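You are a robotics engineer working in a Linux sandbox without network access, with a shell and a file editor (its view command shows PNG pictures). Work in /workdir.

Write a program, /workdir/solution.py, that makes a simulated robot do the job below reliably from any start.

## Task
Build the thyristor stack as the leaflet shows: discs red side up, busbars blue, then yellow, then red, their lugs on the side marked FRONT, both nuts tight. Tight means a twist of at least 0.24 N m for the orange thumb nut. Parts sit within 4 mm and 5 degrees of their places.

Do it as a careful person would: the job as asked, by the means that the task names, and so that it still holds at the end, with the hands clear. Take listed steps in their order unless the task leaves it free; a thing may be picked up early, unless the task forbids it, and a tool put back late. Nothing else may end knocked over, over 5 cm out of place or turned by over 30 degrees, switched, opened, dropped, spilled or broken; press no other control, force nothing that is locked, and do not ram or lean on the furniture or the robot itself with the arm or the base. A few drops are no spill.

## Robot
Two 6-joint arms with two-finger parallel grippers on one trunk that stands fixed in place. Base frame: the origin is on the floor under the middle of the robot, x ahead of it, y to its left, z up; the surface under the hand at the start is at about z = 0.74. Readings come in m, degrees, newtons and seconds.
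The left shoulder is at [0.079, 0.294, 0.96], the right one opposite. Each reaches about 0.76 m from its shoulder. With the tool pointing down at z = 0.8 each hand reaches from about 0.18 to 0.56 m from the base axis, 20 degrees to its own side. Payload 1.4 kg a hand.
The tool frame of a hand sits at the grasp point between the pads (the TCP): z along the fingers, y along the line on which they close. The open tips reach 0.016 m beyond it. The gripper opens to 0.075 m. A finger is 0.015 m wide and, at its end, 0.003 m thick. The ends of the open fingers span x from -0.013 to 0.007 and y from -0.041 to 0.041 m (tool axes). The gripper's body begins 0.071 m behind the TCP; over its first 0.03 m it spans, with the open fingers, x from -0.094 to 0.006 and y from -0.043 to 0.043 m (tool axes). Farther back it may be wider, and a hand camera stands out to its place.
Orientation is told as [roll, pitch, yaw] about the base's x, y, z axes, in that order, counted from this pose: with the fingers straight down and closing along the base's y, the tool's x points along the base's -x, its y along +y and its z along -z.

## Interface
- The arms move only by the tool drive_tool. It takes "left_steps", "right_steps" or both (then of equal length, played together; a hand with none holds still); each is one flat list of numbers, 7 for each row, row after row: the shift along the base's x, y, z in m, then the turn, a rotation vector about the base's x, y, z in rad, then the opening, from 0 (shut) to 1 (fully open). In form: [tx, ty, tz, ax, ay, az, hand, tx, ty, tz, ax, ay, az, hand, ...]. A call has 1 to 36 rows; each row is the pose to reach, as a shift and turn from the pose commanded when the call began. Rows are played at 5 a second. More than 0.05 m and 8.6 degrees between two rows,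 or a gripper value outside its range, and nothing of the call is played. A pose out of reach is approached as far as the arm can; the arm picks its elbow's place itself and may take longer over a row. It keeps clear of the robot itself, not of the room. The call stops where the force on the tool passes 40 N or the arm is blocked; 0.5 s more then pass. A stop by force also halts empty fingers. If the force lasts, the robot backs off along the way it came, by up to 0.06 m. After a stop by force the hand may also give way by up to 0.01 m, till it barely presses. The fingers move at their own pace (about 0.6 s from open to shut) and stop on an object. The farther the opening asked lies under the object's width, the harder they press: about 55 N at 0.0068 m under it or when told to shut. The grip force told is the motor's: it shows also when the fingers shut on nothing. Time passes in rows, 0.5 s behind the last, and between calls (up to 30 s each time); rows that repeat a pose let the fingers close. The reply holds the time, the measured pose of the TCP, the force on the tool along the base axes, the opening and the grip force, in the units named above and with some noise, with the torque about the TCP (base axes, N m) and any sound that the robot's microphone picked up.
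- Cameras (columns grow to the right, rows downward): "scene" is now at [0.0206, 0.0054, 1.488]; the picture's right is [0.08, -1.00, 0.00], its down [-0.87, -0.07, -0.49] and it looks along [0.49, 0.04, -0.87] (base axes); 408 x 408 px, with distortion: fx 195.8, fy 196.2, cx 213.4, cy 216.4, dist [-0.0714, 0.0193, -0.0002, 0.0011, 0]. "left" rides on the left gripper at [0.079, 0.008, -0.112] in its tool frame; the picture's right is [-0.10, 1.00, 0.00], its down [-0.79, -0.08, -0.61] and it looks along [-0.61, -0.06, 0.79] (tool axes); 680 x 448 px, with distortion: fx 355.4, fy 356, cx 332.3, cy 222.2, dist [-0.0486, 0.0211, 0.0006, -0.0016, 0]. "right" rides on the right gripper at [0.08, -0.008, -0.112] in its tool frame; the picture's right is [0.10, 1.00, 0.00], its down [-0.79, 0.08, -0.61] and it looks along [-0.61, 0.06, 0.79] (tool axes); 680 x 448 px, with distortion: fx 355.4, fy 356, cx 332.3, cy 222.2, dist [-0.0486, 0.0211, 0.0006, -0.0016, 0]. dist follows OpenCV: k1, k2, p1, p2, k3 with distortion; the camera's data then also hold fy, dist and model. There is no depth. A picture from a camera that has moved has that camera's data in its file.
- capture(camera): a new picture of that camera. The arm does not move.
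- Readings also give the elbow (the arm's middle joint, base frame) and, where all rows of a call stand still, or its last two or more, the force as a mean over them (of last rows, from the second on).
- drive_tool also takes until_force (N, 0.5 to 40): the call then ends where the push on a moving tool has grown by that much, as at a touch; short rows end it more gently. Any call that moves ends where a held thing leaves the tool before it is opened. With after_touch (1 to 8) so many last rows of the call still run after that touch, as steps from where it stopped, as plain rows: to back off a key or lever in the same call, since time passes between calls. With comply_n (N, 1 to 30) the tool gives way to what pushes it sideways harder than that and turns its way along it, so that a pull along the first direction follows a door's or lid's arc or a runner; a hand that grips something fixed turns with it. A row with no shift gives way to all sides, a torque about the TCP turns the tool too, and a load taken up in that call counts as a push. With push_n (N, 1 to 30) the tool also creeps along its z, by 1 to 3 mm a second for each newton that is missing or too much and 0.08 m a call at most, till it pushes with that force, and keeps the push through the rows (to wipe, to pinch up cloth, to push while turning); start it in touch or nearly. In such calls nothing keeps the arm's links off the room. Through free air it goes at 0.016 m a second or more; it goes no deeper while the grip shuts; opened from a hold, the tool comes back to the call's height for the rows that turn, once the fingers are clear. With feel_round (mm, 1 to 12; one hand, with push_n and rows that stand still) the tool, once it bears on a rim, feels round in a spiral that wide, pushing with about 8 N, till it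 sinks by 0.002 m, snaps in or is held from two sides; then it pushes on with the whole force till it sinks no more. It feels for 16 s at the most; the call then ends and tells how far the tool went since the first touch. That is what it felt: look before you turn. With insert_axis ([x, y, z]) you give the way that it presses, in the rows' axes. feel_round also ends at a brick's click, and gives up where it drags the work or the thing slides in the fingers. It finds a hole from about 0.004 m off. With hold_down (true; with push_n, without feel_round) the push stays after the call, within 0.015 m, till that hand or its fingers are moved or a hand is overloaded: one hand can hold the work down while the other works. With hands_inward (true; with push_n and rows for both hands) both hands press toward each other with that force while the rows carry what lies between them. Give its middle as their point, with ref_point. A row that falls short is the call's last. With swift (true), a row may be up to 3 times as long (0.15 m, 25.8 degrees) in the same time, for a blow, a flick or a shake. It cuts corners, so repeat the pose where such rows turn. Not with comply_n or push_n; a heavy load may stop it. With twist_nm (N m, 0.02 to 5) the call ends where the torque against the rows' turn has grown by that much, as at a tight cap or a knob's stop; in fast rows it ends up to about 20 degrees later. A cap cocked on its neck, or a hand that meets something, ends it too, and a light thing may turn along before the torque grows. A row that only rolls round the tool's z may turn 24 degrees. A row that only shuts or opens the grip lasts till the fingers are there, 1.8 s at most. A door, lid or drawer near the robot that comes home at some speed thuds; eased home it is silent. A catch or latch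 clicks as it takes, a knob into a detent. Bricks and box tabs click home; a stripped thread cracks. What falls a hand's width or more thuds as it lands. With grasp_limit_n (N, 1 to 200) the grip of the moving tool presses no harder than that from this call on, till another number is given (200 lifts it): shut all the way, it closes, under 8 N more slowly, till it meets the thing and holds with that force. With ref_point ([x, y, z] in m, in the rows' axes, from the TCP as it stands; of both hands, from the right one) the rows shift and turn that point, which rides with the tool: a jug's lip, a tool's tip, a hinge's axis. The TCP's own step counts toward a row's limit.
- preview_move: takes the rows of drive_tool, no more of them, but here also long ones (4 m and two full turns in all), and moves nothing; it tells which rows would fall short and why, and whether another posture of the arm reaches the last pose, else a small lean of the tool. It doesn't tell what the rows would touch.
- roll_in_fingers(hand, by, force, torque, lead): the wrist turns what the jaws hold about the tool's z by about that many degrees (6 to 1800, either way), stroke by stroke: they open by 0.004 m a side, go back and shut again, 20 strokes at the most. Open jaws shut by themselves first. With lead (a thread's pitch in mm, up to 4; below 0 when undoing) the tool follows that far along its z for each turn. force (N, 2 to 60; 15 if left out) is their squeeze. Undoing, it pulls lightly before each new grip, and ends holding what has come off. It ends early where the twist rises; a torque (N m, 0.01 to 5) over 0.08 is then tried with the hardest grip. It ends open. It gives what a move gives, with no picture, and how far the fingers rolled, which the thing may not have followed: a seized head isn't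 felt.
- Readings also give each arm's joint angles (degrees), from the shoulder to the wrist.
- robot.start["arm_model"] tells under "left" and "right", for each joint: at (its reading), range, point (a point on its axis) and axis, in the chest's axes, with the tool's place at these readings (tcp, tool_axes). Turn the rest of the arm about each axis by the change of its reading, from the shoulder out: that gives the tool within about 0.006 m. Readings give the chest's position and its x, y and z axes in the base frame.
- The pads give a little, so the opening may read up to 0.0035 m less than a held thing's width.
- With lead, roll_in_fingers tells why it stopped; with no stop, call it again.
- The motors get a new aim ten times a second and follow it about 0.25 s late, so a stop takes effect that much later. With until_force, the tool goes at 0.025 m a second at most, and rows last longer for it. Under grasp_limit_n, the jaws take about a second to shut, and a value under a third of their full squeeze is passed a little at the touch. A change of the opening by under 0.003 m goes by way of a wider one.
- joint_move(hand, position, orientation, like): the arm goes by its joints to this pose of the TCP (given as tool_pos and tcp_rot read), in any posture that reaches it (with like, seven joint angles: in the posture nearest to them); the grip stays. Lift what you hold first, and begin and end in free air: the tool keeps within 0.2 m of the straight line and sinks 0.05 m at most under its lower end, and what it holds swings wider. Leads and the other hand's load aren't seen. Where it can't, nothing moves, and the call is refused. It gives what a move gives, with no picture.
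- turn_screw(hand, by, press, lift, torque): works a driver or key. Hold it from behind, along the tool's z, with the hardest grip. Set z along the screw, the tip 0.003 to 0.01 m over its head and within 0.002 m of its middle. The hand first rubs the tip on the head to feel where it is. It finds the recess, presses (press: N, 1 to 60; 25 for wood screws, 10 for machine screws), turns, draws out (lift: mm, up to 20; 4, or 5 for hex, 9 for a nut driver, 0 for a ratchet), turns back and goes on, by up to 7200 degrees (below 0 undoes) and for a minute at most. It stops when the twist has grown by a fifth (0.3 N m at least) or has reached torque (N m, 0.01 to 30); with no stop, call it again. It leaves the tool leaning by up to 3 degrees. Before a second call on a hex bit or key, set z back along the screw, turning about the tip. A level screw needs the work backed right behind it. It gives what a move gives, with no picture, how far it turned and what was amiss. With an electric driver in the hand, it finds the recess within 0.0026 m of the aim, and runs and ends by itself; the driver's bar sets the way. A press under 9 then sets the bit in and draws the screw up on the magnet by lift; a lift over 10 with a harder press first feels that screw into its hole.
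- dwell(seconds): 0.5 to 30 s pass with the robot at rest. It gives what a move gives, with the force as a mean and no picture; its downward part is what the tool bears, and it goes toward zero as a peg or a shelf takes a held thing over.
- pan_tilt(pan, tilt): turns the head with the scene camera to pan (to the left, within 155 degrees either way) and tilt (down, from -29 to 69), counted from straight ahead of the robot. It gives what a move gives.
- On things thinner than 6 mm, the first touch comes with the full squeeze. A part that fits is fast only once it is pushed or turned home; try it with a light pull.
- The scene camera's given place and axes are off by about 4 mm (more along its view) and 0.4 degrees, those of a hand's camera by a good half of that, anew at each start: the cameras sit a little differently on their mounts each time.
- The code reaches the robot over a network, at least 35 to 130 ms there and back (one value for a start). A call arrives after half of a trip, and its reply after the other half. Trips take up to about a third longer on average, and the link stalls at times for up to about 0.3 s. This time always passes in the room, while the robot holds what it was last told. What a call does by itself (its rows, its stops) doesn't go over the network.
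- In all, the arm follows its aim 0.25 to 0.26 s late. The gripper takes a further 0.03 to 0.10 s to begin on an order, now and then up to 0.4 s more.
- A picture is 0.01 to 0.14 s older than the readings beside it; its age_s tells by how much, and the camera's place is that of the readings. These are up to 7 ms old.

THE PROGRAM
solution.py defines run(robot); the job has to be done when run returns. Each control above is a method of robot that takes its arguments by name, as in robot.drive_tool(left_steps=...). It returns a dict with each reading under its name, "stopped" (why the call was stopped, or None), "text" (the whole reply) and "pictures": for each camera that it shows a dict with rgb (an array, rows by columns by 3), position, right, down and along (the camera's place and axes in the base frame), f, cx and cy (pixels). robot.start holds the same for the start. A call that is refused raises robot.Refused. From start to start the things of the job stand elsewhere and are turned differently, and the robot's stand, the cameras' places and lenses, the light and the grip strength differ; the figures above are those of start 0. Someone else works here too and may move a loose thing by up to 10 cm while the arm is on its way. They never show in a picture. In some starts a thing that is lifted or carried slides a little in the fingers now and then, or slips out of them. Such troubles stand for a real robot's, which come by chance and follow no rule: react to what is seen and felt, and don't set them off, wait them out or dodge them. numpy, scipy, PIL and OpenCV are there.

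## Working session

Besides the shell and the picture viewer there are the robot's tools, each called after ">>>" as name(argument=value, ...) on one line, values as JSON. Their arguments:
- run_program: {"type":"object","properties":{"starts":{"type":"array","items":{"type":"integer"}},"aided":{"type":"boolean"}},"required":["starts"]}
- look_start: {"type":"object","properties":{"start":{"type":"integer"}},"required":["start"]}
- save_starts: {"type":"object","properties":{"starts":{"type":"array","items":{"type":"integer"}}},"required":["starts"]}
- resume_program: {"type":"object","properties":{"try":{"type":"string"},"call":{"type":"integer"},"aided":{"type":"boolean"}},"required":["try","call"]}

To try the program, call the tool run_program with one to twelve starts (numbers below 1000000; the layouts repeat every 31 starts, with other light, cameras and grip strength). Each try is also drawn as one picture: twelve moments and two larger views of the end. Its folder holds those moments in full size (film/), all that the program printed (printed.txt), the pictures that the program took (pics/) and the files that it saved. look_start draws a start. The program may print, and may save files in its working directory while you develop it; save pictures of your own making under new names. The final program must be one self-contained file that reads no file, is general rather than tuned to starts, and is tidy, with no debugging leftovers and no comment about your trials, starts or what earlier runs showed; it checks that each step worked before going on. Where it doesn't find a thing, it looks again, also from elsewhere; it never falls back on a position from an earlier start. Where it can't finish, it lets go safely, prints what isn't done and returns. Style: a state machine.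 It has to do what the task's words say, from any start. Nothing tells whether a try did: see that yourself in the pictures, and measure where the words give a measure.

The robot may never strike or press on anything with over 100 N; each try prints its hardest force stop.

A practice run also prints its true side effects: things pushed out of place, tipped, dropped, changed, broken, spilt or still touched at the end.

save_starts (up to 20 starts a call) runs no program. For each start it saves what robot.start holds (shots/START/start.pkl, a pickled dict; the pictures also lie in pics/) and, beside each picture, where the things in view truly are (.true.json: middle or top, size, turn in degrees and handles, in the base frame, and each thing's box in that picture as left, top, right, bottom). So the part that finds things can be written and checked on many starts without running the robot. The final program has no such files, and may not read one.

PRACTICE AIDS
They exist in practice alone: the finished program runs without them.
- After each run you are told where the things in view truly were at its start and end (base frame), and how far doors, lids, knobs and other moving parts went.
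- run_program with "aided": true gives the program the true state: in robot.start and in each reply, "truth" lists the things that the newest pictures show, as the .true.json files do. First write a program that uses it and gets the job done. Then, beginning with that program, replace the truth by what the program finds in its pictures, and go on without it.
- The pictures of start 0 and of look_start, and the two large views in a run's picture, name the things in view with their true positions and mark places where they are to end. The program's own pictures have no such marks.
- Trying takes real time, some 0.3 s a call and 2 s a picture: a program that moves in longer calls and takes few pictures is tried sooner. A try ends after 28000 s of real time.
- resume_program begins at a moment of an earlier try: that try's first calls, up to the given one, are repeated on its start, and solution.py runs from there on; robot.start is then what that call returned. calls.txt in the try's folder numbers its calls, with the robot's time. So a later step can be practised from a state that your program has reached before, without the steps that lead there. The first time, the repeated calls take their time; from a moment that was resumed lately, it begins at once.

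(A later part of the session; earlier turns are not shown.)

```bash
cd /workdir; cat src/d_vision.py src/e_room.py src/f_arm.py
```

```text
# ---------------------------------------------------------------- pictures

def camera_pose(picture):
    u, _, vt = np.linalg.svd(np.c_[picture['right'], picture['down'], picture['along']])
    T = shift(*picture['position'])
    T[:3, :3] = u @ vt
    return T


def sample(image, uv):
    flat = uv.reshape(-1, uv.shape[-2], 2).astype(np.float32)
    values = np.concatenate([cv2.remap(image, part, None, cv2.INTER_LINEAR, borderMode=cv2.BORDER_REPLICATE)
                             for part in np.array_split(flat, len(flat) // 30000 + 1)])
    return values.reshape(uv.shape[:-1] + image.shape[2:])


class Picture:
    def __init__(self, data):
        self.rgb = np.asarray(data['rgb'], np.float32)
        self.size = np.array(self.rgb.shape[1::-1])
        self.focal = np.array([data['f'], data.get('fy', data['f'])])
        self.centre = np.array([data['cx'], data['cy']])
        self.lens = np.array(data.get('dist', np.zeros(5)), float)
        self.smooth = cv2.GaussianBlur(self.rgb, (0, 0), 0.7)
        level = np.median(self.smooth, (0, 1)) + 15
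        image = self.smooth * (90 / np.sqrt(level * level.mean())).astype(np.float32)
        self.gx, self.gy = cv2.Scharr(image, -1, 1, 0) / 32, cv2.Scharr(image, -1, 0, 1) / 32
        xx, yy, xy = (cv2.GaussianBlur((a * b).sum(2), (0, 0), 1.5)
                      for a, b in ((self.gx, self.gx), (self.gy, self.gy), (self.gx, self.gy)))
        self.grain = np.dstack([xx - yy, 2 * xy]) / (xx + yy + 6)[..., None]

    def project(self, points):
        """Pixels of points that are given in the camera's axes."""
        depth = np.maximum(points[..., 2], 1e-3)
        x, y = points[..., 0] / depth, points[..., 1] / depth
        r = np.minimum(x * x + y * y, 2.5)
        k1, k2, p1, p2 = self.lens[:4]
        g = 1 + k1 * r + k2 * r * r
        return np.stack([x * g + 2 * p1 * x * y + p2 * (r + 2 * x * x),
                         y * g + p1 * (r + 2 * y * y) + 2 * p2 * x * y], -1) * self.focal + self.centre

    def onto(self, eye, pixels, height):
        """Where the rays of some pixels come down to a height; far off where they never do."""
        rays = np.c_[(pixels - self.centre) / self.focal, np.ones(len(pixels))]
        for _ in range(4):
            rays[:, :2] += (pixels - self.project(rays)) / self.focal
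        rays = rays @ eye[:3, :3].T
        return eye[:3, 3] + rays * ((height - eye[2, 3]) / np.minimum(rays[:, 2], -1e-3))[:, None]

    @cached_property
    def labels(self):
        """The colour of each pixel. The mat is the common tint that is greener than another common one."""
        logs = np.log(self.smooth + 4)
        tints = np.dstack([logs[..., 0] - logs[..., 1], logs[..., 2] - logs[..., 1], logs.mean(2)]).reshape(-1, 3)
        counts, bins, _ = np.histogram2d(*tints[::5, :2].T, 200, [[-2, 2]] * 2)
        counts = ndimage.gaussian_filter(counts, 1.5)
        peak = np.unravel_index((counts * np.roll(counts, (-15, -4), (0, 1))).argmax(), counts.shape)
        mat = tints[norm(tints[:, :2] - bins[list(peak)] - 0.01) < 0.08]
        tints = (tints - np.r_[np.median(mat[:, :2], 0), np.percentile(mat[:, 2], 60)]) * [1, 1, 0.2]
        shades = np.vstack([np.linspace(*ends, 3) for ends in COLOURS.values()]) * [1, 1, 0.2]
        return (((shades ** 2).sum(1) - 2 * tints @ shades.T).argmin(1) // 3).reshape(self.rgb.shape[:2])

    def labels_without(self, hulls):
        """The labels, with some colours blacked out over each of some hulls that are given in the camera's axes."""
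        labels = self.labels.copy()
        for hull, colours in hulls:
            points = np.linspace(hull[:, None], hull, 9).reshape(-1, 3)
            points = points[points[:, 2] > 0.02]
            if len(points):
                outline = cv2.convexHull(self.project(points).round().astype(np.int32))
                covered = cv2.fillConvexPoly(np.zeros(labels.shape, np.uint8), outline, 1) > 0
                labels[covered] = np.where(np.isin(labels[covered], colours), BLACK, labels[covered])
        return labels

    def likeness(self, shape, T, labels):
        """How well the colours fit a shape at each of the poses T. Black may hide anything."""
        points, colours = carry(T, shape.spots[:, :3]), shape.spots[:, 6]
        facing = (shape.spots[:, 3:6] @ T[:, :3, :3].swapaxes(1, 2) * points).sum(2) < -0.15 * norm(points)
        u, v = np.clip(self.project(points).round().astype(int) + 1, 0, self.size + 1).transpose(2, 0, 1)
        seen = np.pad(labels, 1, constant_values=BLACK)[v, u]
        match = ((seen == colours) + 0.45 * (seen == BLACK)) * facing
        kinds = colours[:, None] == np.unique(colours)
        weights = np.sqrt(facing @ kinds.astype(float)) + 1e-6
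        return (match @ kinds / weights).sum(1) / weights.sum(1)

    def candidates(self, shape, rest, sigma, eye, labels, allowed, averted=np.pi):
        """The likeness and the pose of the best few places for a thing that rests about so over the bench.

        Its corners must lie at allowed points, and its front must not be averted from the eye by more than an angle.
        """
        random, count = np.random.default_rng(0), 2500
        base = box_corners(shape.corners.min(0), shape.corners.max(0))[::2]
        spots = shape.spots[shape.spots[:, 3:6] @ rest[2, :3] > 0.2]
        pixels = np.argwhere(labels[::2, ::2] == spots[0, 6])[:, ::-1] * 2
        pixels = pixels[allowed(self.onto(eye, pixels, TABLE + carry(rest, spots[:, :3])[:, 2].mean()))]
        if len(pixels) < 6:
            return []
        T = turn(2, random.uniform(-np.pi, np.pi, count)) @ shift(z=TABLE) @ rest
        marks = carry(T, random.choice(spots[spots[:, 6] == spots[0, 6]], (count, 1))[..., :3])[:, 0]
        T[:, :3, 3] += self.onto(eye, random.choice(pixels, count), marks[:, 2]) - marks
        stride = np.where(sigma * [0, 0, 1, 1, 1, 0] > 0, sigma / 4, spread(5 + 40 * shape.radius, 0, 0, 8))
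        for scale, keep in ((1.5, 24), (1, 16), (0.5, 8), (0.25, 6), (0, 3)):
            scores = self.likeness(shape, inv(eye) @ T, labels) - ~allowed(carry(T, base)).all(1)
            scores -= abs(wrap(np.arctan2(*(eye - T)[:, 1::-1, 3].T) + np.pi / 2 - yaw_of(T))) > averted
            marks, best = carry(T, HOLES if shape.symmetry else np.outer([0, shape.height], EZ)), []
            while len(best) < keep and scores.max() > -1:
                best.append((scores.max(), T[scores.argmax()]))
                scores[norm(marks - marks[scores.argmax()]).mean(1) < 10 * MM] = -1
            steps = random.normal(size=(600, 6)) * stride * scale
            steps[:len(best)] = 0
            T = stepped(np.array([pose for _, pose in best])[np.arange(600) % len(best)], steps)
        return best

    def shows(self, points, blockers):
        uv = self.project(points)
        ok = (uv > 3).all(1) & (uv < self.size - 4).all(1) & (points[:, 2] > 0.03)
        ok[ok] = ~hidden(np.zeros(3), points[ok], blockers)
        return ok

    def across(self, points, along, dark):
        """Pixels of edge points, the normals of the edges there, and which way is darker."""
        uv = self.project(points)
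        tangent = self.project(points + 1e-4 * along) - uv
        normal = tangent[..., ::-1] * [-1, 1] / (norm(tangent)[..., None] + 1e-12)
        return uv, normal, np.sign(((self.project(points + 1e-4 * dark) - uv) * normal).sum(-1))

    def edge_offsets(self, uv, normal, darker, span):
        """How far along each normal the likeliest edge lies, and whether there is one."""
        steps = np.arange(-span, span + 0.01, 0.5)
        line = uv[:, None] + steps[:, None] * normal[:, None]
        gx, gy = sample(self.gx, line), sample(self.gy, line)
        nx, ny = normal[:, 0, None, None], normal[:, 1, None, None]
        slope = gx * nx + gy * ny
        strength = norm(slope)
        peak = np.zeros(strength.shape, bool)
        peak[:, 1:-1] = (strength[:, 1:-1] >= strength[:, :-2]) & (strength[:, 1:-1] > strength[:, 2:])
        peak &= (norm(gy * nx - gx * ny) < 0.6 * strength) & (strength > 2) & (darker[:, None] * slope.sum(2) <= 0)
        score = peak * np.sqrt(np.minimum(strength, 14)) * np.exp(-(steps / span) ** 2)
        rows, best = np.arange(len(uv)), score.argmax(1)
        found, best = score[rows, best] > 0, np.clip(best, 1, len(steps) - 2)
        a, b, c = (strength[rows, best + k] for k in (-1, 0, 1))
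        return found * (steps[best] + 0.25 * (a - c) / np.minimum(a - 2 * b + c, -1e-6)), found

    def facing_edges(self, shape, T, blockers):
        edges = shape.outline(inv(T)[:3, 3])
        return edges[self.shows(carry(T, edges[:, :3]), np.concatenate([blockers, moved_solids(T, shape.solids)]))]

    def sweep(self, shape, T, doubt, blockers, keep=4):
        """The poses near T whose edges best follow the grain of the picture."""
        edges = self.facing_edges(shape, T, blockers)
        if len(edges) < 8:
            return [T]
        edges, random = edges[::len(edges) // 60 + 1], np.random.default_rng(0)
        values, axes = np.linalg.eigh(doubt)
        best = np.zeros((1, 6))
        for scale, count in ((1.1, 2000), (0.3, 800), (0.15, 400)):
            x = best[np.arange(count) % len(best)]
            x[len(best):] += scale * (random.normal(size=(count - len(best), 6)) * np.sqrt(abs(values))) @ axes.T
            poses = T @ nudge(x)
            uv = self.project(carry(poses, edges[:, :3]))
            t = self.project(carry(poses, edges[:, :3] + 1e-4 * edges[:, 3:6])) - uv
            twice = np.stack([t[..., 1] ** 2 - t[..., 0] ** 2, -2 * t[..., 0] * t[..., 1]], -1)
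            score = (sample(self.grain, uv) * twice / (norm(twice)[..., None] + 1e-12)).sum(2).mean(1)
            chosen = []
            while len(chosen) < 12 and score.max() > -1:
                chosen.append(score.argmax())
                score[norm(uv[:, ::6] - uv[chosen[-1], ::6]).mean(1) < 3] = -1
            best = x[chosen]
        return list(T @ nudge(best[:keep]))


class Fit:
    """A shape laid onto the edges of a picture, starting from a guess."""

    def __init__(self, picture, shape, expected, doubt, blockers, guess=None, spans=(5, 4, 3, 2.5, 2)):
        self.share, self.count, self.surprise, self.T = 0.0, 0, np.inf, expected
        prior = np.linalg.inv(doubt + np.diag(spread(0.1, 0.1, 0.1, 0.1) ** 2))
        x = np.zeros(6) if guess is None else step_between(np.eye(4), inv(expected) @ guess)
        for round_, span in enumerate(spans):
            T = expected @ nudge(x)
            if round_ % 2 == 0:
                edges = picture.facing_edges(shape, T, blockers)
            if len(edges) < 8:
                return
            points, R = carry(T, edges[:, :3]), T[:3, :3]
            uv, normal, darker = picture.across(points, edges[:, 3:6] @ R.T, edges[:, 6:] @ R.T)
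            offset, found = picture.edge_offsets(uv, normal, darker, span)
            slope = ((picture.project(points + 1e-5 * R.T[:, None]) - uv) * normal).sum(2).T / 1e-5
            J, dx = np.c_[slope, np.cross(edges[:, :3], slope)], np.zeros(6)
            for scale in (0.6, 0.45, 0.35, 0.35):
                w = found / (1 + ((offset - J @ dx) / (scale * span)) ** 2) ** 2 / 0.6 ** 2
                self.weight = (J.T * w) @ J
                self.pull = self.weight @ x + (J.T * w) @ offset
                dx = np.linalg.solve(self.weight + prior, self.pull) - x
            x = x + dx
        self.matched = found & (abs(offset - J @ dx) < 1)
        self.T, self.edges, self.surprise = expected @ nudge(x), edges, x @ prior @ x
        self.share, self.count = self.matched.mean(), len(edges)


def best_fit(picture, shape, expected, doubt, blockers, guess=None):
    """Fit from the expected pose; sweep for better beginnings when that is not clearly right."""
    fits = [Fit(picture, shape, expected, doubt, blockers, guess)]
    blur = np.sqrt(np.trace(doubt[:3, :3])) * picture.focal[0] / norm(expected[:3, 3])
    if blur > 5 or (blur > 2.5 and fits[0].share < 0.7):
        starts = picture.sweep(shape, expected if guess is None else guess, doubt, blockers)
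        fits += [Fit(picture, shape, expected, doubt, blockers, start) for start in starts]
    return max(fits, key=lambda fit: fit.share * np.sqrt(fit.count) - 0.02 * min(fit.surprise, 100))


class Fingers:
    """The outline of the open fingers, as their own camera sees it."""

    solids = np.zeros((0, FACES, 4))

    def __init__(self, opening):
        rows = []
        for a, b, count in zip(FINGER_OUTLINE, FINGER_OUTLINE[1:], (8, 10, 2, 5, 12)):
            inward = np.array([-0.004, 0.003, -0.008]) - (a + b) / 2
            for t in np.arange(1, count + 1) / (count + 1):
                rows.append(np.r_[a + t * (b - a) + opening / 2 * EY, (b - a) / norm(b - a), inward / norm(inward)])
        self.rows = np.vstack([rows, np.array(rows) * np.tile([1, -1, 1], 3)])

    def outline(self, eye):
        return self.rows


# ---------------------------------------------------------------- keeping clear of things

FAR, NOWHERE, BATCH = 20 * MM, -9.0, 100
BARE, UNSEEN, ODD = 0, 1, 3
TRUNK = np.eye(4), np.array([-0.3, -0.5, 0]), np.array([0.165, 0.5, 0.95])
HAND_BALLS = np.array([[0, 25, -5, 27], [0, -25, -5, 27], [-25, 25, -42, 40], [-25, -25, -42, 40], [-45, 0, -85, 68],
                       [-44, 0, -140, 38], [-44, 0, -180, 38], [87, 0, -122, 30], [35, 0, -125, 25]]) * MM
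WRIST_BALLS = np.array([[74, 0, 0, 40], [74, 0, 45, 42], [74, 0, 78, 42], [25, 0, 38, 42]]) * MM
ARM_RADII = np.r_[WRIST_BALLS[:, 3], np.array([45, 45, 48, 50, 55]) * MM]
BALL_RADII = np.r_[HAND_BALLS[:, 3], ARM_RADII]


class Thing(Frame):
    """A shape at an uncertain place. One that is lost lies far below the spot where it was last known."""

    def __init__(self, belief, shape):
        super().__init__(belief, shift(0.45, 0, NOWHERE) @ turn(2, -np.pi / 2), np.zeros(6))
        self.shape, self.slack, self.met, self.in_doubt = shape, None, False, False

    def lost(self):
        return self.world()[2, 3] < 0

    def middle(self):
        return carry(self.world(), self.shape.middle[None])[0]

    def askew(self):
        T = self.world()
        return T[2, 2] < np.cos(5 * DEG) or T[2, 3] > TABLE + 5 * MM

    def free(self, sigma):
        """Errors of a pose, from those in upright axes, less the turn that a round thing does not show."""
        upright = inv(self.world())
        upright[:3, 3] = 0
        return adjoint(upright) * sigma * np.c_[[1, 1, 1, 1, 1, self.shape.symmetry > 0]]


def balls(frames):
    """Middles of the balls that cover a hand, its wrist and its forearm."""
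    elbow, wrist = frames[..., 2:3, :3, 3], frames[..., 3:4, :3, 3]
    forearm = wrist + np.linspace(0, 1, 5)[:, None] * (elbow - wrist)
    return np.concatenate([carry(frames[..., 6, :, :], HAND_BALLS[:, :3]),
                           carry(frames[..., 3, :, :], WRIST_BALLS[:, :3]), forearm], -2)


def nearest(distance, T, things):
    """How near a body at each of the poses T comes to the things, up to FAR."""
    least = np.full(len(T), FAR)
    if things and len(T):
        clumps = np.concatenate([carry(thing.world(), thing.shape.clumps) for thing in things])
        for first in range(0, len(T), BATCH):
            V = inv(T[first:first + BATCH])
            pose, clump = np.nonzero(distance(carry(V, clumps.mean(1))) < FAR + CLUMP)
            np.minimum.at(least, first + pose, distance(carry(V[pose], clumps[clump])).min(1, initial=FAR))
    return least


class Room:
    """The things, the mat that they lie on, and what stands round it."""

    def __init__(self, belief, shapes, shoulders):
        self.belief, self.shoulders = belief, shoulders
        self.things = [Thing(belief, shape) for shape in shapes]
        self.mat, self.leaflet = Thing(belief, None), Thing(belief, leaflet_shape())
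        self.patches = self.worth = self.visits = np.zeros(0)
        self.thought_away = []

    def others(self, *left_out):
        return [thing for thing in self.things if thing not in [*left_out, *self.thought_away] and not thing.lost()]

    def lost(self):
        return [thing for thing in self.things if thing.lost() and thing.parent is None]

    def lose(self, thing):
        self.belief.put(thing, shift(z=NOWHERE) @ thing.world(), np.zeros(6))
        self.search_anew()

    def search_anew(self):
        """Each patch of the bench near the arms is worth a look; more, near where a thing was last known."""
        half = self.mat.shape.corners.max(0) - 20 * MM
        points = carry(self.mat.T, np.stack(grid(*[spaced(-end, end, 25 * MM) for end in half[:2]], [0]), 1))
        card = moved_solids(self.leaflet.T, self.leaflet.shape.solids)
        self.patches = points[self.within_reach(points, 0.8) & ~hidden(self.shoulders.mean(0), points + 0.01 * EZ, card)]
        self.worth, self.visits = np.full(len(self.patches), UNSEEN), np.zeros(len(self.patches))
        for thing in self.lost():
            if thing.met:
                self.worth[norm((self.patches - thing.middle())[:, :2]) < 0.07] = ODD

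    def looks_owed(self):
        return np.maximum(self.worth - self.visits, 0)

    def within_reach(self, points, reach):
        return norm(points[..., None, :2] - self.shoulders[:, :2]).min(-1) < reach

    def inside(self, points):
        """How far points lie within the edges of the bench."""
        return (self.mat.shape.corners.max(0) - abs(carry(inv(self.mat.T), points)))[..., :2].min(-1)

    def over_bench(self, points):
        """Distance of points from the bench top."""
        half = self.mat.shape.corners.max(0)[:2] + 8 * MM
        return box_distance(carry(inv(self.mat.T), points), np.r_[-half, -0.1], np.r_[half, 0])

    def margin(self, shape, T):
        """How far a thing at the poses T lies within the edges of the bench."""
        return self.inside(carry(T, shape.corners)).min(-1)

    def from_walls(self, points):
        slabs = [(thing.T @ T, low, high) for thing in (self.mat, self.leaflet) for T, low, high in thing.shape.slabs]
        return np.min([box_distance(carry(inv(T), points), low, high) for T, low, high in slabs + [TRUNK]], 0)

    def gap(self, arm, q, opening, things, tips=0.0):
        """Clearance of an arm in the postures q. Its fingertips may come nearer by tips."""
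        frames = arm.hand.frames(q)
        T, links = frames[:, 6], balls(frames)[:, len(HAND_BALLS):]
        fingers, body = (carry(T, points) for points in arm.gripper.corners(opening))
        gaps = [nearest(lambda points: arm.gripper.distance(points, opening, tips), T, things),
                self.over_bench(fingers).min(1) * (1 + 1.5 * tips / MM), self.over_bench(body).min(1),
                self.from_walls(np.concatenate([fingers, body], 1)).min(1),
                (self.from_walls(links) - ARM_RADII).min(1)]
        for thing in things:
            if thing.shape.radius > 0.1:
                points = carry(thing.world(), thing.shape.clumps[::3, 0])
                gaps.append((norm(links[:, :, None] - points) - ARM_RADII[:, None]).min((1, 2)))
        return np.min(gaps, 0)

    def gap_of(self, shape, T, things):
        """Clearance of a thing at the poses T from other things and the walls."""
        return np.minimum(nearest(shape.field, T, things), self.from_walls(carry(T, shape.corners)).min(1))


def apart(own, other):
    """Clearance between the balls of one arm in many postures and those of the other in some."""
    gaps = norm(own[:, None, :, None] - other[None, :, None]) - BALL_RADII[:, None] - BALL_RADII
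    return gaps.min((1, 2, 3))
# ---------------------------------------------------------------- driving an arm

ROW_SHIFT, ROW_TURN, MOST_ROWS = 35 * MM, 6.5 * DEG, 36


def length(A, B):
    """The rows that it takes from A to B at full pace."""
    step = step_between(A, B)
    return np.maximum(norm(step[..., :3]) / ROW_SHIFT, norm(step[..., 3:]) / ROW_TURN)


def eased(A, B, pace):
    count = int(length(A, B) / pace) + 1
    return stepped(A, np.r_[np.arange(count) + 0.5, count][:, None] / count * step_between(A, B))


class Arm:
    """Commands are the wanted joint readings, plus a learnt trim, plus what friction and the load take away."""

    STIFFNESS = np.array([80, 80, 80, 10, 10, 10])
    FRICTION = np.array([0.1, 0.33, 0.3, 0.22, 0.18, 0.16]) * DEG

    def __init__(self, robot, belief, side):
        self.robot, self.side, self.sign = robot, side, 1 if side == 'left' else -1
        self.gripper = Gripper(self.sign)
        self.hand = Hand(belief, shift(*np.add(robot.start['chest position'], [0.06, 0.3 * self.sign, 0])))
        self.take(robot.start)
        self.mounts = [inv(self.reading) @ camera_pose(robot.start['pictures'][side])]
        self.eye = Frame(belief, self.mounts[0], spread(1.5, 3.5, 0.2, 0.2), self.hand)
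        self.command, self.aim, self.trim, self.lead = self.reading, self.hand.q, np.zeros(6), np.zeros(6)
        self.asked, self.force, self.load_point = self.opening, np.zeros(3), np.zeros((1, 3))
        self.held = self.partner = self.home = None
        self.picture, self.gripped = Picture(robot.start['pictures'][side]), 0.0

    def take(self, reply):
        self.reading = shift(*reply[self.side + '_tool_pos'])
        self.reading[:3, :3] = Rotation.from_euler('xyz', reply[self.side + '_tcp_rot'], degrees=True).as_matrix()
        self.reading = self.reading @ DOWN
        self.opening = reply[self.side + '_opening']
        self.hand.read(self.reading)

    def take_picture(self):
        data = self.robot.capture(camera=self.side)['pictures'][self.side]
        self.mounts.append(inv(self.reading) @ camera_pose(data))
        mount = stepped(self.mounts[0], np.median(step_between(self.mounts[0], np.array(self.mounts)), 0))
        self.hand.read(camera_pose(data) @ inv(mount))
        self.picture = Picture(data)
        return self.picture

    def dropped(self):
        return self.held and self.opening < self.gripped - min(8 * MM, 0.7 * self.gripped + 0.3 * MM)

    def aimed(self):
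        return self.hand.frames(self.aim)[6]

    def balls(self):
        return balls(self.hand.frames(self.hand.q))[None]

    def give(self, q, force):
        """How far each joint must be driven past its place to exert a force at the load point."""
        frames = chain(q)
        places, axes = joint_lines(frames)
        levers = np.cross(axes, carry(frames[..., 6, :, :], self.load_point) - places)
        return (levers * force[..., None, :]).sum(-1) / self.STIFFNESS

    def lead_on(self, change):
        self.lead = np.clip(self.lead + 1.5 * change, -self.FRICTION, self.FRICTION)
        return self.lead

    def play(self, joints, opening=None, force=None, **options):
        """Play joint readings as rows, while what the tool exerts goes over to a force. Tells of a stop."""
        change = 0 * self.force if force is None else force - self.force
        ramp = min(max(3, norm(change) / 0.8), len(joints))
        forces = self.force + np.minimum(np.arange(1, len(joints) + 1) / ramp, 1)[:, None] * change
        openings = np.broadcast_to(self.asked if opening is None else opening, len(joints))
        leads = [self.lead_on(change) for change in np.diff(np.vstack([self.aim, joints]), axis=0)]
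        poses = self.hand.place @ chain(joints + self.trim + leads + self.give(joints, forces))[:, 6]
        for part in np.array_split(np.arange(len(poses)), (len(poses) - 1) // MOST_ROWS + 1):
            rows = np.c_[step_between(self.command, poses[part]), np.clip(openings[part] / FULL_OPENING, 0, 1)]
            try:
                reply = self.robot.drive_tool(**{self.side + '_steps': rows.ravel().tolist()}, **options)
            except self.robot.Refused as refusal:
                raise Trouble(f'a move was refused ({refusal})')
            last = part[-1]
            self.command, self.aim, self.asked, self.force = poses[last], joints[last], openings[last], forces[last]
            self.take(reply)
            self.partner.take(reply)
            if reply['stopped']:
                self.command, self.aim = self.reading, self.hand.q
                self.trim, self.lead = -self.give(self.aim, self.force), np.zeros(6)
            if self.dropped():
                raise Trouble(f'the {self.held.shape.name} slipped out')
            if reply['stopped']:
                return reply['stopped']
            if any(key.startswith(self.side + ' hand out of reach') for key in reply):
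                self.aim = self.hand.q
                self.command = self.hand.place @ chain(self.aim + self.trim + self.give(self.aim, self.force))[6]
                raise Trouble(f'the {self.side} arm was held back')

    def follow(self, way, pace=1.0, **options):
        """Go through poses in straight lines."""
        poses = np.concatenate([eased(A, B, pace) for A, B in zip([self.aimed(), *way], way)])
        joints, ok = self.hand.joints(poses, 0.5 * DEG, 6 * DEG)
        if not ok[-1]:
            raise Trouble(f'the {self.side} arm does not reach that far')
        stop = self.play(joints, **options)
        if stop:
            raise Trouble(f'the {self.side} arm was stopped ({stop})')

    def correction(self, point):
        """The small change of the joints that does most to bring a point of the tool to where it is aimed."""
        frames = chain(self.aim)
        places, axes = joint_lines(frames)
        J = np.vstack([np.cross(axes, carry(frames[6], point[None]) - places).T, 50 * MM * axes.T])
        return np.linalg.solve(J.T @ J + (20 * MM) ** 2 * np.eye(6), J.T @ J @ (self.aim - self.hand.q))

    def settle(self, T, tolerance, points=PAD, tries=5):
        """Trim the commands, in free air, until some points of the tool are where T has them."""
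        if length(self.aimed(), T) > 0.15:
            self.follow([T], 0.3)
        q = self.hand.joints(T)[0]
        for _ in range(tries):
            miss = carry(self.hand.world(), points) - carry(T, points)
            if norm(miss * [1, 1, 0.6]).max() < tolerance:
                break
            change = self.correction(points.mean(0))
            self.lead_on(0.5 * change)
            self.trim = np.clip(self.trim + 0.6 * change, -5 * DEG, 5 * DEG)
            self.play(q[None])
        return norm(carry(self.hand.world(), points) - carry(T, points)).max()

    def fingers(self, opening, **options):
        self.play(self.aim[None], opening, **options)

    def exert(self, force):
        self.play(np.tile(self.aim, (int(norm(force - self.force) / 0.8) + 3, 1)), force=force)
```

```bash
cd /workdir; cat src/g_eyes.py; cat dev/mock.py dev/mockdrop.py dev/rep.py dev/ed.py
```

```text
# ---------------------------------------------------------------- finding things and keeping track of them

CREEP, PUSH = spread(0.04, 0.03, 0.02, 0.03), spread(6, 2, 2, 5)


def convincing(fit, share=0.52, count=12):
    return fit.count >= count and fit.share > share and fit.surprise < 30


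def rectangle(points):
    """The pose and the half sizes of the least rectangle round nearly all of some points on the bench."""
    turns = turn(2, np.arange(0, 90, 0.5) * DEG)
    low, high = np.percentile(carry(inv(turns), points), [0.2, 99.8], axis=1)
    best = (high - low)[:, :2].prod(1).argmin()
    return turns[best] @ shift(*(low + high)[best] / 2), (high - low)[best, :2] / 2


class Eyes:
    def __init__(self, belief, room):
        self.belief, self.room, self.moved = belief, room, False

    def calibrate(self, arm, picture):
        """Learn how a camera sits on its hand from the open fingers."""
        fit = best_fit(picture, Fingers(arm.opening), inv(arm.eye.T), self.belief.doubt(arm.hand, arm.eye),
                       Fingers.solids)
        if convincing(fit):
            self.belief.learn(arm.hand, arm.eye, fit.weight, fit.pull, spread(0.15, 0.15, 0.1, 0.1))

    def find_mat(self, data):
        """Measure the mat in a picture of the head camera. Tells whether it is there."""
        picture, room = Picture(data), self.room
        patches = ndimage.label(ndimage.binary_opening(picture.labels == MAT, np.ones((2, 2))))[0]
        pixels = np.argwhere((patches > 0) & (np.bincount(patches.ravel())[patches] > 60))[:, ::-1]
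        points = picture.onto(camera_pose(data), pixels, TABLE)
        points = points[room.within_reach(points, 1.3)]
        if len(points) > 800:
            T, half = rectangle(points)
            room.mat.shape = mat_shape(half, carry(inv(T), room.shoulders))
            self.belief.put(room.mat, T, spread(10, 0, 0, 1.5))
        return len(points) > 800

    def find_leaflet(self, data):
        picture, room = Picture(data), self.room
        found = picture.candidates(room.leaflet.shape, *room.leaflet.shape.rests[0], camera_pose(data), picture.labels,
                                   lambda points: room.inside(points) > -0.02, 55 * DEG)
        if found and found[0][0] > 0.7:
            self.belief.put(room.leaflet, found[0][1], spread(12, 0, 0, 2.5))
        return not room.leaflet.lost()

    def blockers(self, arm, things):
        """The solids that may hide something from an arm's camera, in its axes."""
        hands = [moved_solids(each.hand.world(), each.gripper.solids(each.opening, each is arm))
                 for each in (arm, arm.partner)]
        solids = np.concatenate(hands + [moved_solids(thing.world(), thing.shape.solids) for thing in things])
        return moved_solids(inv(arm.eye.world()), solids)

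    def fit(self, arm, thing, slack=np.zeros((6, 1)), pinned=False):
        """Lay a thing onto the newest picture. If pinned, its place in the picture is known nearly."""
        T = inv(arm.eye.world()) @ thing.world()
        doubt = self.belief.doubt(thing, arm.eye) + slack @ slack.T
        if pinned:
            sight = inv(T)[:3, 3] / norm(T[:3, 3])
            known = np.diag([0, 0, 0, 0, 0, (5 * DEG) ** -2])
            known[:3, :3] = (np.eye(3) - np.outer(sight, sight)) / (2 * MM + 0.12 * min(thing.shape.radius, 0.07)) ** 2
            doubt = np.linalg.solve(np.eye(6) + doubt @ known, doubt)
        return best_fit(arm.picture, thing.shape, T, doubt, self.blockers(arm, self.room.others(thing)))

    def accept(self, arm, thing, fit):
        """Take in a fit. The tilt of a round thing hardly shows along its axis."""
        along = (fit.T[:3, 2] @ fit.T[:3, 3] / norm(fit.T[:3, 3])) ** 4 * (not thing.shape.symmetry)
        floor = adjoint(shift(z=0.8 * thing.shape.height)) * spread(0.2, 0.2, 0.2 + 5 * along, 0.2)
        self.belief.learn(thing, arm.eye, fit.weight, fit.pull, floor)

    def colours(self, arm, thing):
        """The colours that show where a thing should be, and those that it has there."""
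        T, spots = inv(arm.eye.world()) @ thing.world(), thing.shape.spots
        points = carry(T, spots[:, :3])
        shown = ((spots[:, 3:6] @ T[:3, :3].T * points).sum(1) < -0.25 * norm(points)) & (spots[:, 6] != MAT)
        shown[shown] = arm.picture.shows(points[shown], self.blockers(arm, self.room.others(thing)))
        u, v = arm.picture.project(points[shown]).round().astype(int).T
        return arm.picture.labels[v, u], spots[shown, 6]

    def gone(self, arm, thing):
        """Whether the bare mat shows where a thing should lie."""
        found = self.colours(arm, thing)[0] if thing.parent is None else []
        return len(found) >= 8 and (found == MAT).mean() > 0.65

    def guesses(self, arm, thing):
        """Poses that the colours of the newest picture suggest for a thing, with their errors.

        One that went astray may lie any way, also on other things and on top of the stack.
        """
        room, eye, shape, astray = self.room, arm.eye.world(), thing.shape, thing.met and thing.lost()
        foot, hands, every = room.things[0], self.blockers(arm, []), np.arange(len(COLOURS))
        others = [other for other in room.others(thing) if other.parent is not thing]
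        labels = arm.picture.labels_without(
            [(carry(inv(eye) @ other.world(), hull), other.shape.spots[:, 6] if astray and other in others else every)
             for other in others + [room.leaflet] for hull in other.shape.hulls])

        def in_sight(points):
            rays = eye[:3, 3] - points
            return ((room.inside(points) > -0.03) & (room.from_walls(points) > -0.015)
                    & (norm(rays) < np.minimum(3.2 * rays[..., 2], 0.65)))

        def on_stack(points):
            return in_sight(points) & (norm((points - foot.middle())[..., :2]) < 0.11)

        top = max([other.T[2, 3] + other.shape.height for other in others if other.parent is foot], default=0)
        for height, allowed in [(0, in_sight), (top, on_stack)][:2 if astray and top else 1]:
            for rest, sigma in shape.rests[:None if astray else 1]:
                for likeness, T in arm.picture.candidates(shape, shift(z=height) @ rest, sigma, eye, labels, allowed):
                    shown = arm.picture.shows(carry(inv(eye) @ T, shape.spots[:, :3]), hands).mean()
                    if likeness > 0.68 and shown > 0.85 - shape.radius:
                        yield T, np.maximum(sigma, spread(0, 2, 1, 0) * (height > 0))

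    def find(self, arm, thing):
        """Look for a thing all over the newest picture, first by its colours and then by its edges."""
        before, twins, found = thing.T, thing.shape.twins, []
        for T, sigma in list(self.guesses(arm, thing)):
            thing.T = T @ twins[np.trace(inv(before) @ T @ twins, 0, 1, 2).argmax()]
            fit, level = self.fit(arm, thing, thing.free(sigma), pinned=True), sigma[3] < 8 * DEG
            if convincing(fit, 0.6 if level else 0.66, 30):
                likeness = arm.picture.likeness(thing.shape, fit.T[None], arm.picture.labels)[0]
                found.append((0.36 * fit.share * fit.count ** 0.25 + likeness + 0.08 * level, thing.T, thing.free(sigma), fit))
        thing.T = before
        if found:
            _, T, slack, fit = max(found, key=lambda entry: entry[0])
            astray = thing.met and thing.lost()
            self.belief.put(thing, T, slack)
            self.accept(arm, thing, fit)
            thing.in_doubt = astray and thing.askew()
            self.moved = thing.met = True
        return bool(found)

    def look_closer(self, arm, thing):
        """Seek a thing that was not seen at first: in its place, near it, and anywhere."""
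        first, gone = self.fit(arm, thing), self.gone(arm, thing)
        if convincing(first) and not gone:
            self.accept(arm, thing, first)
            return True
        if thing in (arm.held, arm.partner.held):
            return False
        slack = thing.free(PUSH if thing.parent is None else 0.1 * PUSH) if thing.slack is None else thing.slack
        fit = self.fit(arm, thing, slack)
        if convincing(fit, 0.68, 25) and not gone:
            self.belief.loosen(thing, slack)
            self.accept(arm, thing, fit)
            return True
        if thing.parent is None and (gone or first.share < 0.5 and first.count >= 30) and self.find(arm, thing):
            return True
        if gone:
            self.room.lose(thing)
        return False

    def look(self, arm, spared=None):
        """Take a picture and refine the belief. Gives the things that were seen."""
        picture, room = arm.take_picture(), self.room
        V = inv(arm.eye.world())
        shown = [thing for thing in room.others(spared)
                 if picture.shows(carry(V @ thing.world(), thing.shape.corners), Fingers.solids).any()]
        shown.sort(key=lambda thing: np.trace(self.belief.doubt(thing, arm.eye)) / thing.shape.radius)
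        seen, doubtful = [], []
        for thing in shown:
            self.belief.loosen(thing, CREEP if thing.slack is None else 0.08 * thing.slack)
            fit = self.fit(arm, thing)
            if convincing(fit) and not self.gone(arm, thing):
                self.accept(arm, thing, fit)
                seen.append(thing)
            elif fit.count >= 20:
                doubtful.append(thing)
        if seen or len(doubtful) < 2 or self.sure_of(arm):
            seen += [thing for thing in doubtful if self.look_closer(arm, thing)]
            seen += [thing for thing in room.lost() if self.find(arm, thing)]
        return seen

    def look_both(self, arm, thing):
        """Look with both cameras, and lay a thing where it best fits both pictures: in its place, or within its slack.

        Gives the things that were seen, once for each camera; that one only if the pictures agree on it.
        """
        belief, viewers = self.belief, [arm.partner, arm]
        seen = [each for viewer in viewers for each in self.look(viewer, thing)]
        before, best, after, sightings = belief.saved(), 0.0, None, 0
        for scale, order in ((0.08, 1), (1, 1), (1, -1)):
            belief.restore(before)
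            belief.loosen(thing, scale * thing.slack)
            fits = []
            for viewer in viewers[::order]:
                fits.append(self.fit(viewer, thing))
                if convincing(fits[-1]):
                    self.accept(viewer, thing, fits[-1])
            share = np.average([fit.share * (fit.surprise < 30) for fit in fits], weights=[fit.count + 0.1 for fit in fits])
            if after is None or share > max(best + 0.06, 0.6):
                best, after, sightings = share, belief.saved(), sum(map(convincing, fits))
            if best > 0.72:
                break
        belief.restore(after)
        return seen + [thing] * sightings * bool(best > 0.52)

    def sure_of(self, arm):
        return np.trace(self.belief.doubt(arm.eye, self.room.things[0])[:3, :3]) < (6 * MM) ** 2

    def mat_goes_on(self, arm, fit):
        """Whether the mat's colour shows beyond what was taken for its edges."""
        points = carry(fit.T, np.vstack([fit.edges[:, :3] * scale for scale in (1.025, 1.09)]))
        return sample(np.float32(arm.picture.labels == MAT), arm.picture.project(points)[None]).mean() > 0.08

    def look_round(self, arm):
        """Look, and also check the edges of the mat and the leaflet, and note which patches of the bench are bare."""
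        room = self.room
        if self.look(arm):
            for thing in (room.mat, room.leaflet):
                fit = None if thing.lost() else self.fit(arm, thing)
                if fit and convincing(fit, 0.6) and not (thing is room.mat and self.mat_goes_on(arm, fit)):
                    self.belief.learn(thing, arm.eye, fit.weight, fit.pull, spread(2, 2, 0.6, 0.6))
        points = carry(inv(arm.eye.world()), room.patches)
        shown = arm.picture.shows(points, self.blockers(arm, room.others())) & (norm(points) < 0.55)
        bare = sample(ndimage.uniform_filter(np.float32(arm.picture.labels == MAT), 7), arm.picture.project(points)[None])[0]
        room.worth[shown & (bare < 0.1) & (room.worth > BARE)] = ODD
        room.worth[shown & (bare > 0.5)] = BARE

    def lettered(self, arm, points):
        """Whether there is print on some points of a face; None if they do not show."""
        points = carry(inv(arm.eye.world()), points)
        shown = arm.picture.shows(points, self.blockers(arm, self.room.others()))
        if shown.mean() > 0.5:
            dark, light = np.percentile(sample(arm.picture.smooth, arm.picture.project(points[shown])[None])[0, :, 0],
                                        [15, 85])
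            return light + 4 > 1.2 * (dark + 4)
# offline run of the planner with perfect execution:  mock.py start...
import sys,pickle,glob,subprocess,os
exec(open('/workdir/solution.py').read())
RESUME=None;VERBOSE=0;MAX_TROUBLES=3
class Robot:
    class Refused(Exception): pass
    def __init__(s,n):
        s.start=pickle.load(open(f'/workdir/shots/{n}/start.pkl','rb'));s.tr=merged_truth(n);s.state=dict(s.start)
        if n==12: s.tr.append(dict(name='stack foot',centre=[.544,-.021,.83],yaw=-135,tilt=0,foot_top_z=[.74,.9]))
    def capture(s,camera): return s.start
    def pan_tilt(s,**k): return dict(s.state,stopped=None)
    def drive_tool(s,**kw): return dict(s.state,stopped=None)
ROWS=[0]
def _p(self,joints,opening=None,force=None,**o):
    JOB.robot.n+=1;ROWS[0]+=len(joints)
    assert self.hand.joints(self.hand.frames(joints)[:,6],0,5*DEG)[1].all(),'rows out of reach'
    self.aim=self.hand.q=joints[-1]
    if opening is not None:
        self.asked=self.opening=np.ravel(opening)[-1]
        m=JOB.move
        if self.asked==0 and m and m.arm is self and len(joints)==1 and hasattr(m,'grip') and length(self.aimed(),m.thing.world()@m.grip)<.2: self.opening=m.width
def play(self,joints,opening=None,force=None,**o):
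    _p(self,joints,opening,force)
    if o.get('grasp_limit_n',200)<200 and self.asked==0: self.opening=.031
    if o.get('twist_nm',0)>.3: self.aim=self.hand.q=joints[2];return 'twist'
Arm.play=play
def look(self,arm):
    JOB.robot.n+=1;tr=JOB.robot.r.tr;V=inv(arm.eye.world())
    for t in list(tr):
        if truth_name(t) not in SHAPES: continue
        T=truth_pose(t);sh=SHAPES[truth_name(t)]
        p=carry(V@T,sh.spots[:,:3])
        if arm.picture.shows(p,self.blockers(arm,[])).mean()>.85 and norm(p).max()<.65:
            th=[x for x in self.room.lost() if x.shape.name==sh.name][0];self.belief.put(th,T,spread(1,1,1,1));th.met=True;tr[:]=[u for u in tr if u is not t]
    return self.room.others()
Eyes.look=look
Eyes.lettered=lambda s,arm,points:True if arm.picture.shows(carry(inv(arm.eye.world()),points),s.blockers(arm,s.room.others())).mean()>.5 else None
def look_round(self,arm):
    self.look(arm);room=self.room;points = carry(inv(arm.eye.world()), room.patches + 0.025 * EZ)
    room.worth[arm.picture.shows(points, self.blockers(arm, room.others())) & (norm(points) < 0.45)]=BARE
Eyes.look_round=look_round
_fl=Eyes.find_leaflet
def fl(self,data):
    if not _fl(self,data):
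        F=truth_pose([t for t in JOB.robot.r.tr if t['name']=='stack foot'][0]);self.belief.put(self.room.leaflet,F@shift(0,.28,0),spread(1,1,1,1))
    return True
Eyes.find_leaflet=fl
_save=save;save=lambda *a:0
COUNT={}
def log(job,*a):
    if a[0].isupper(): COUNT[a[0]]=COUNT.get(a[0],0)+1
    if a[0] in('TROUBLE','GIVE_UP') or len(sys.argv)==2 and a[0].isupper(): print(' ',*a,flush=True)
_route=Planner.route
def route(self,arm,goal,opening):
    try: return _route(self,arm,goal,opening)
    except Trouble:
        ends=np.array([arm.aimed(),goal]);B=inv(BENCH(JOB))
        print('   route fails: held',arm.held and arm.held.shape.name,'ends',(B@ends)[:,:3,3]*1e3,'gaps',self.gaps(arm,ends,opening)*1e3,'q',arm.hand.joints(ends)[0]/DEG,'apart',apart(balls(arm.hand.frames(arm.hand.joints(ends)[0])),arm.partner.balls())*1e3,'partner',(B@arm.partner.aimed())[:3,3]*1e3);raise
Planner.route=route
for n in map(int,sys.argv[1:]):
    ROWS[0]=0;COUNT.clear();t0=time.time();print('start',n,flush=True);run(Robot(n));print('  calls',JOB.robot.n,'rows',ROWS[0],'stack',len(JOB.stack)-1,*['%s %d'%(k.lower(),COUNT.get(k,0)) for k in('SEARCH','HAUL','SET_ASIDE')],'%.0fs'%(time.time()-t0),flush=True)
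# planner stress test: every part is dropped once and comes to lie any way.  mockdrop.py seed start...
src=open('/workdir/dev/mock.py').read();seed=int(__import__('sys').argv.pop(1))
exec(src[:src.index('for n in map(int,sys.argv[1:]):')])
MAX_TROUBLES=200;RNG=np.random.default_rng(seed)
_tp=truth_pose
truth_pose=lambda t:t['T'] if 'T' in t else _tp(t)
STABLE={'insulator':[0,90],'disc':[0,180,95],'cooling block':[0,180,90],'clamp bar':[0,90],'thumb nut':[0,180,38],'busbar':[0,-161]}
def stable(name): return STABLE['busbar' if 'busbar' in name else name]
def ground(shape,T):
    T=T.copy();T[2,3]+=TABLE-carry(T,shape.corners)[:,2].min();return T
def fallen(thing,at):
    room=JOB.room;sh=thing.shape;others=room.others(thing);kind=RNG.random();rolls=stable(sh.name)
    roll=0 if kind<.45 else RNG.choice(rolls[1:]) if kind<.75 else RNG.choice(rolls[:2])%180*0
    for k in range(3000):
        T=turn(2,RNG.uniform(-3.2,3.2))@turn(0,roll*DEG);lean=kind>=.75 and k<2000
        if lean: T=turn(2,RNG.uniform(-3.2,3.2))@turn(0,RNG.uniform(8,30)*DEG)@T
        T[:2,3]=at[:2]-carry(T,sh.middle[None])[0,:2]+RNG.normal(size=2)*(.015+k*3e-5);T=ground(sh,T)
        g=room.gap_of(sh,T[None],others)[0]
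        if room.margin(sh,T)>0 and g>0 and (g<2e-3 or not lean): return T,'roll %d lean %d gap %.0f'%(roll,lean,g*1e3)
def topple(thing,T):
    if T[2,2]>np.cos(thing.shape.safe_tilt+5*DEG): roll=0
    else: roll=min(stable(thing.shape.name)[1:],key=lambda r:abs(np.cos(r*DEG)-T[2,2]))
    if roll: return ground(thing.shape,T) if abs(np.cos(roll*DEG)-T[2,2])<.1 else ground(thing.shape,shift(*T[:3,3])@turn(2,yaw_of(T))@turn(0,roll*DEG))
    ax=np.cross(T[:3,2],EZ);U_=stepped(T,np.r_[0,0,0,ax/max(norm(ax),1e-9)*np.arccos(min(T[2,2],1))])
    U_[:2,3]+=(carry(T,thing.shape.middle[None])-carry(U_,thing.shape.middle[None]))[0,:2];return ground(thing.shape,U_)
_lose=Room.lose;NEXT={}
def lose(self,thing):
    T=NEXT.pop(thing,None)
    if T is None and isinstance(JOB.move,Haul) and JOB.move.thing is thing:
        T=thing.world();d=JOB.move.way/norm(JOB.move.way);u=d@T[:3,2];COUNT['SHOVE']=COUNT.get('SHOVE',0)+1
        if abs(T[2,2])<.5 and abs(u)>.5 and RNG.random()<.7: T=stepped(T,np.r_[0,0,0,np.cross(EZ,d)*1.2])
        if not(thing.shape.name==NUT and .7<T[2,2]<.85): T=topple(thing,T)
        T=stepped(T,np.r_[0,0,0,0,0,RNG.normal()*.3])
    if T is None: T=topple(thing,thing.world()) if JOB.move and JOB.move.thing is thing and getattr(JOB.move,'hold',1) is None else thing.world()
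    JOB.robot.r.tr.append(dict(name=thing.shape.name,T=T));_lose(self,thing)
Room.lose=lose
_travel=Job.travel;DROPPED=set();EVENTS=[]
def travel(self,arm,goal,opening=None):
    if arm.held and arm.held not in DROPPED and RNG.random()<.7:
        th=arm.held;DROPPED.add(th);a,b=th.middle(),(goal@th.T)[:3,3];t=RNG.random()**2
        NEXT[th],how=fallen(th,a+t*(b-a));arm.opening=0;B=inv(BENCH(JOB))
        EVENTS.append('%s %s at %s'%(th.shape.name,how,((B@NEXT[th])[:2,3]*1e3).round()));log(self,'DROP',EVENTS[-1])
        raise Trouble('slipped')
    _travel(self,arm,goal,opening)
Job.travel=travel
_react=Job.react;TR=[]
def react(self,t):
    if str(t)!='slipped': TR.append(str(t))
    self.failures+=1;self.planner.whim=min(self.failures,3);return self.recover if self.failures<=5 else None
Job.react=react
_log=log
def log(job,*a):
    if a[0]=='TROUBLE' and len(sys.argv)>2: return
    if a[0] in('BRING','LOWER','CHECK','CHOOSE','RUN_DOWN','RECOVER','AFTER_DROP','SET_ASIDE') and len(sys.argv)==2: return
    _log(job,*a)
Job.reach_nut=lambda self:(self.to_turn.clear(),self.choose)[1]
for n in map(int,sys.argv[1:]):
    RNG=np.random.default_rng(seed*100+n);ROWS[0]=0;COUNT.clear();EVENTS.clear();TR.clear();t0=time.time();run(Robot(n))
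    if len(JOB.stack)<14:
        JOB.robot.n=n+100*seed;_save(JOB,JOB.choose)
    print('start',n,'calls',JOB.robot.n,'stack',len(JOB.stack)-1,'drops',len(EVENTS),*['%s %d'%(k.lower(),COUNT.get(k,0)) for k in('SEARCH','HAUL','SHOVE','SET_ASIDE')],'%.0fs'%(time.time()-t0),set(TR) or '',EVENTS[-1] if len(JOB.stack)<14 else '',flush=True)
# replay helpers: exec after building solution.py
import sys,pickle,glob,os,json
exec(open('/workdir/solution.py').read())
SHAPES=all_shapes()
def captures(run):
    calls=[int(l.split()[0]) for l in open(f'/workdir/runs/{run}/calls.txt') if l.split()[-1]=='capture']
    pics=[f for f in sorted(glob.glob(f'/workdir/runs/{run}/pics/*.png'),key=lambda f:int(os.path.basename(f).split('_')[0])) if not os.path.basename(f).startswith('000')]
    assert len(calls)==len(pics),(len(calls),len(pics));return dict(zip(calls,pics))
def picdata(f):
    d=json.load(open(f[:-4]+'.json'));d['rgb']=cv2.imread(f)[:,:,::-1].copy();return d
class Rep:
    class Refused(Exception): pass
    def __init__(s,run): s.run=run;s.caps=captures(run);s.n=0;s.truth=[];s.plays=pickle.load(open(f'/workdir/runs/{run}/plays.pkl','rb'))
    def capture(s,camera): return dict(pictures={camera:picdata(s.caps[s.n])})
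def at(run,n):
    """the job just before the look of call n"""
    global JOB
    r=Rep(run);cks=[(int(os.path.basename(f).split('_')[1]),os.path.getmtime(f),f) for f in glob.glob(f'/workdir/runs/{run}/ck_*.pkl')]
    k,_,f=max(c for c in cks if c[0]<n);job,_=load(r,f);JOB=job;r.n=n
    for a in job.arms:
        p=[p for p in r.plays if p['side']==a.side and p['n']<n]
        if p: a.reading=a.hand.place@chain(p[-1]['q'])[6];a.hand.read(a.reading);a.opening=p[-1]['op'];a.aim=p[-1]['aim']
    return job,[a for a in job.arms if a.side in r.caps[n]][0]
def sub(f,a,b,n=1):
    f=f if '/' in f else [x for x in __import__('glob').glob('/workdir/src/%s_*.py'%f)][0]
    s=open(f).read();assert s.count(a)>=1,(f,a);open(f,'w').write(s.replace(a,b) if n==0 else s.replace(a,b,n))
def cut(f,a,b,new):
    f=f if '/' in f else [x for x in __import__('glob').glob('/workdir/src/%s_*.py'%f)][0]
    s=open(f).read();i=s.index(a);j=s.index(b,i) if b else len(s);open(f,'w').write(s[:i]+new+s[j:])
```

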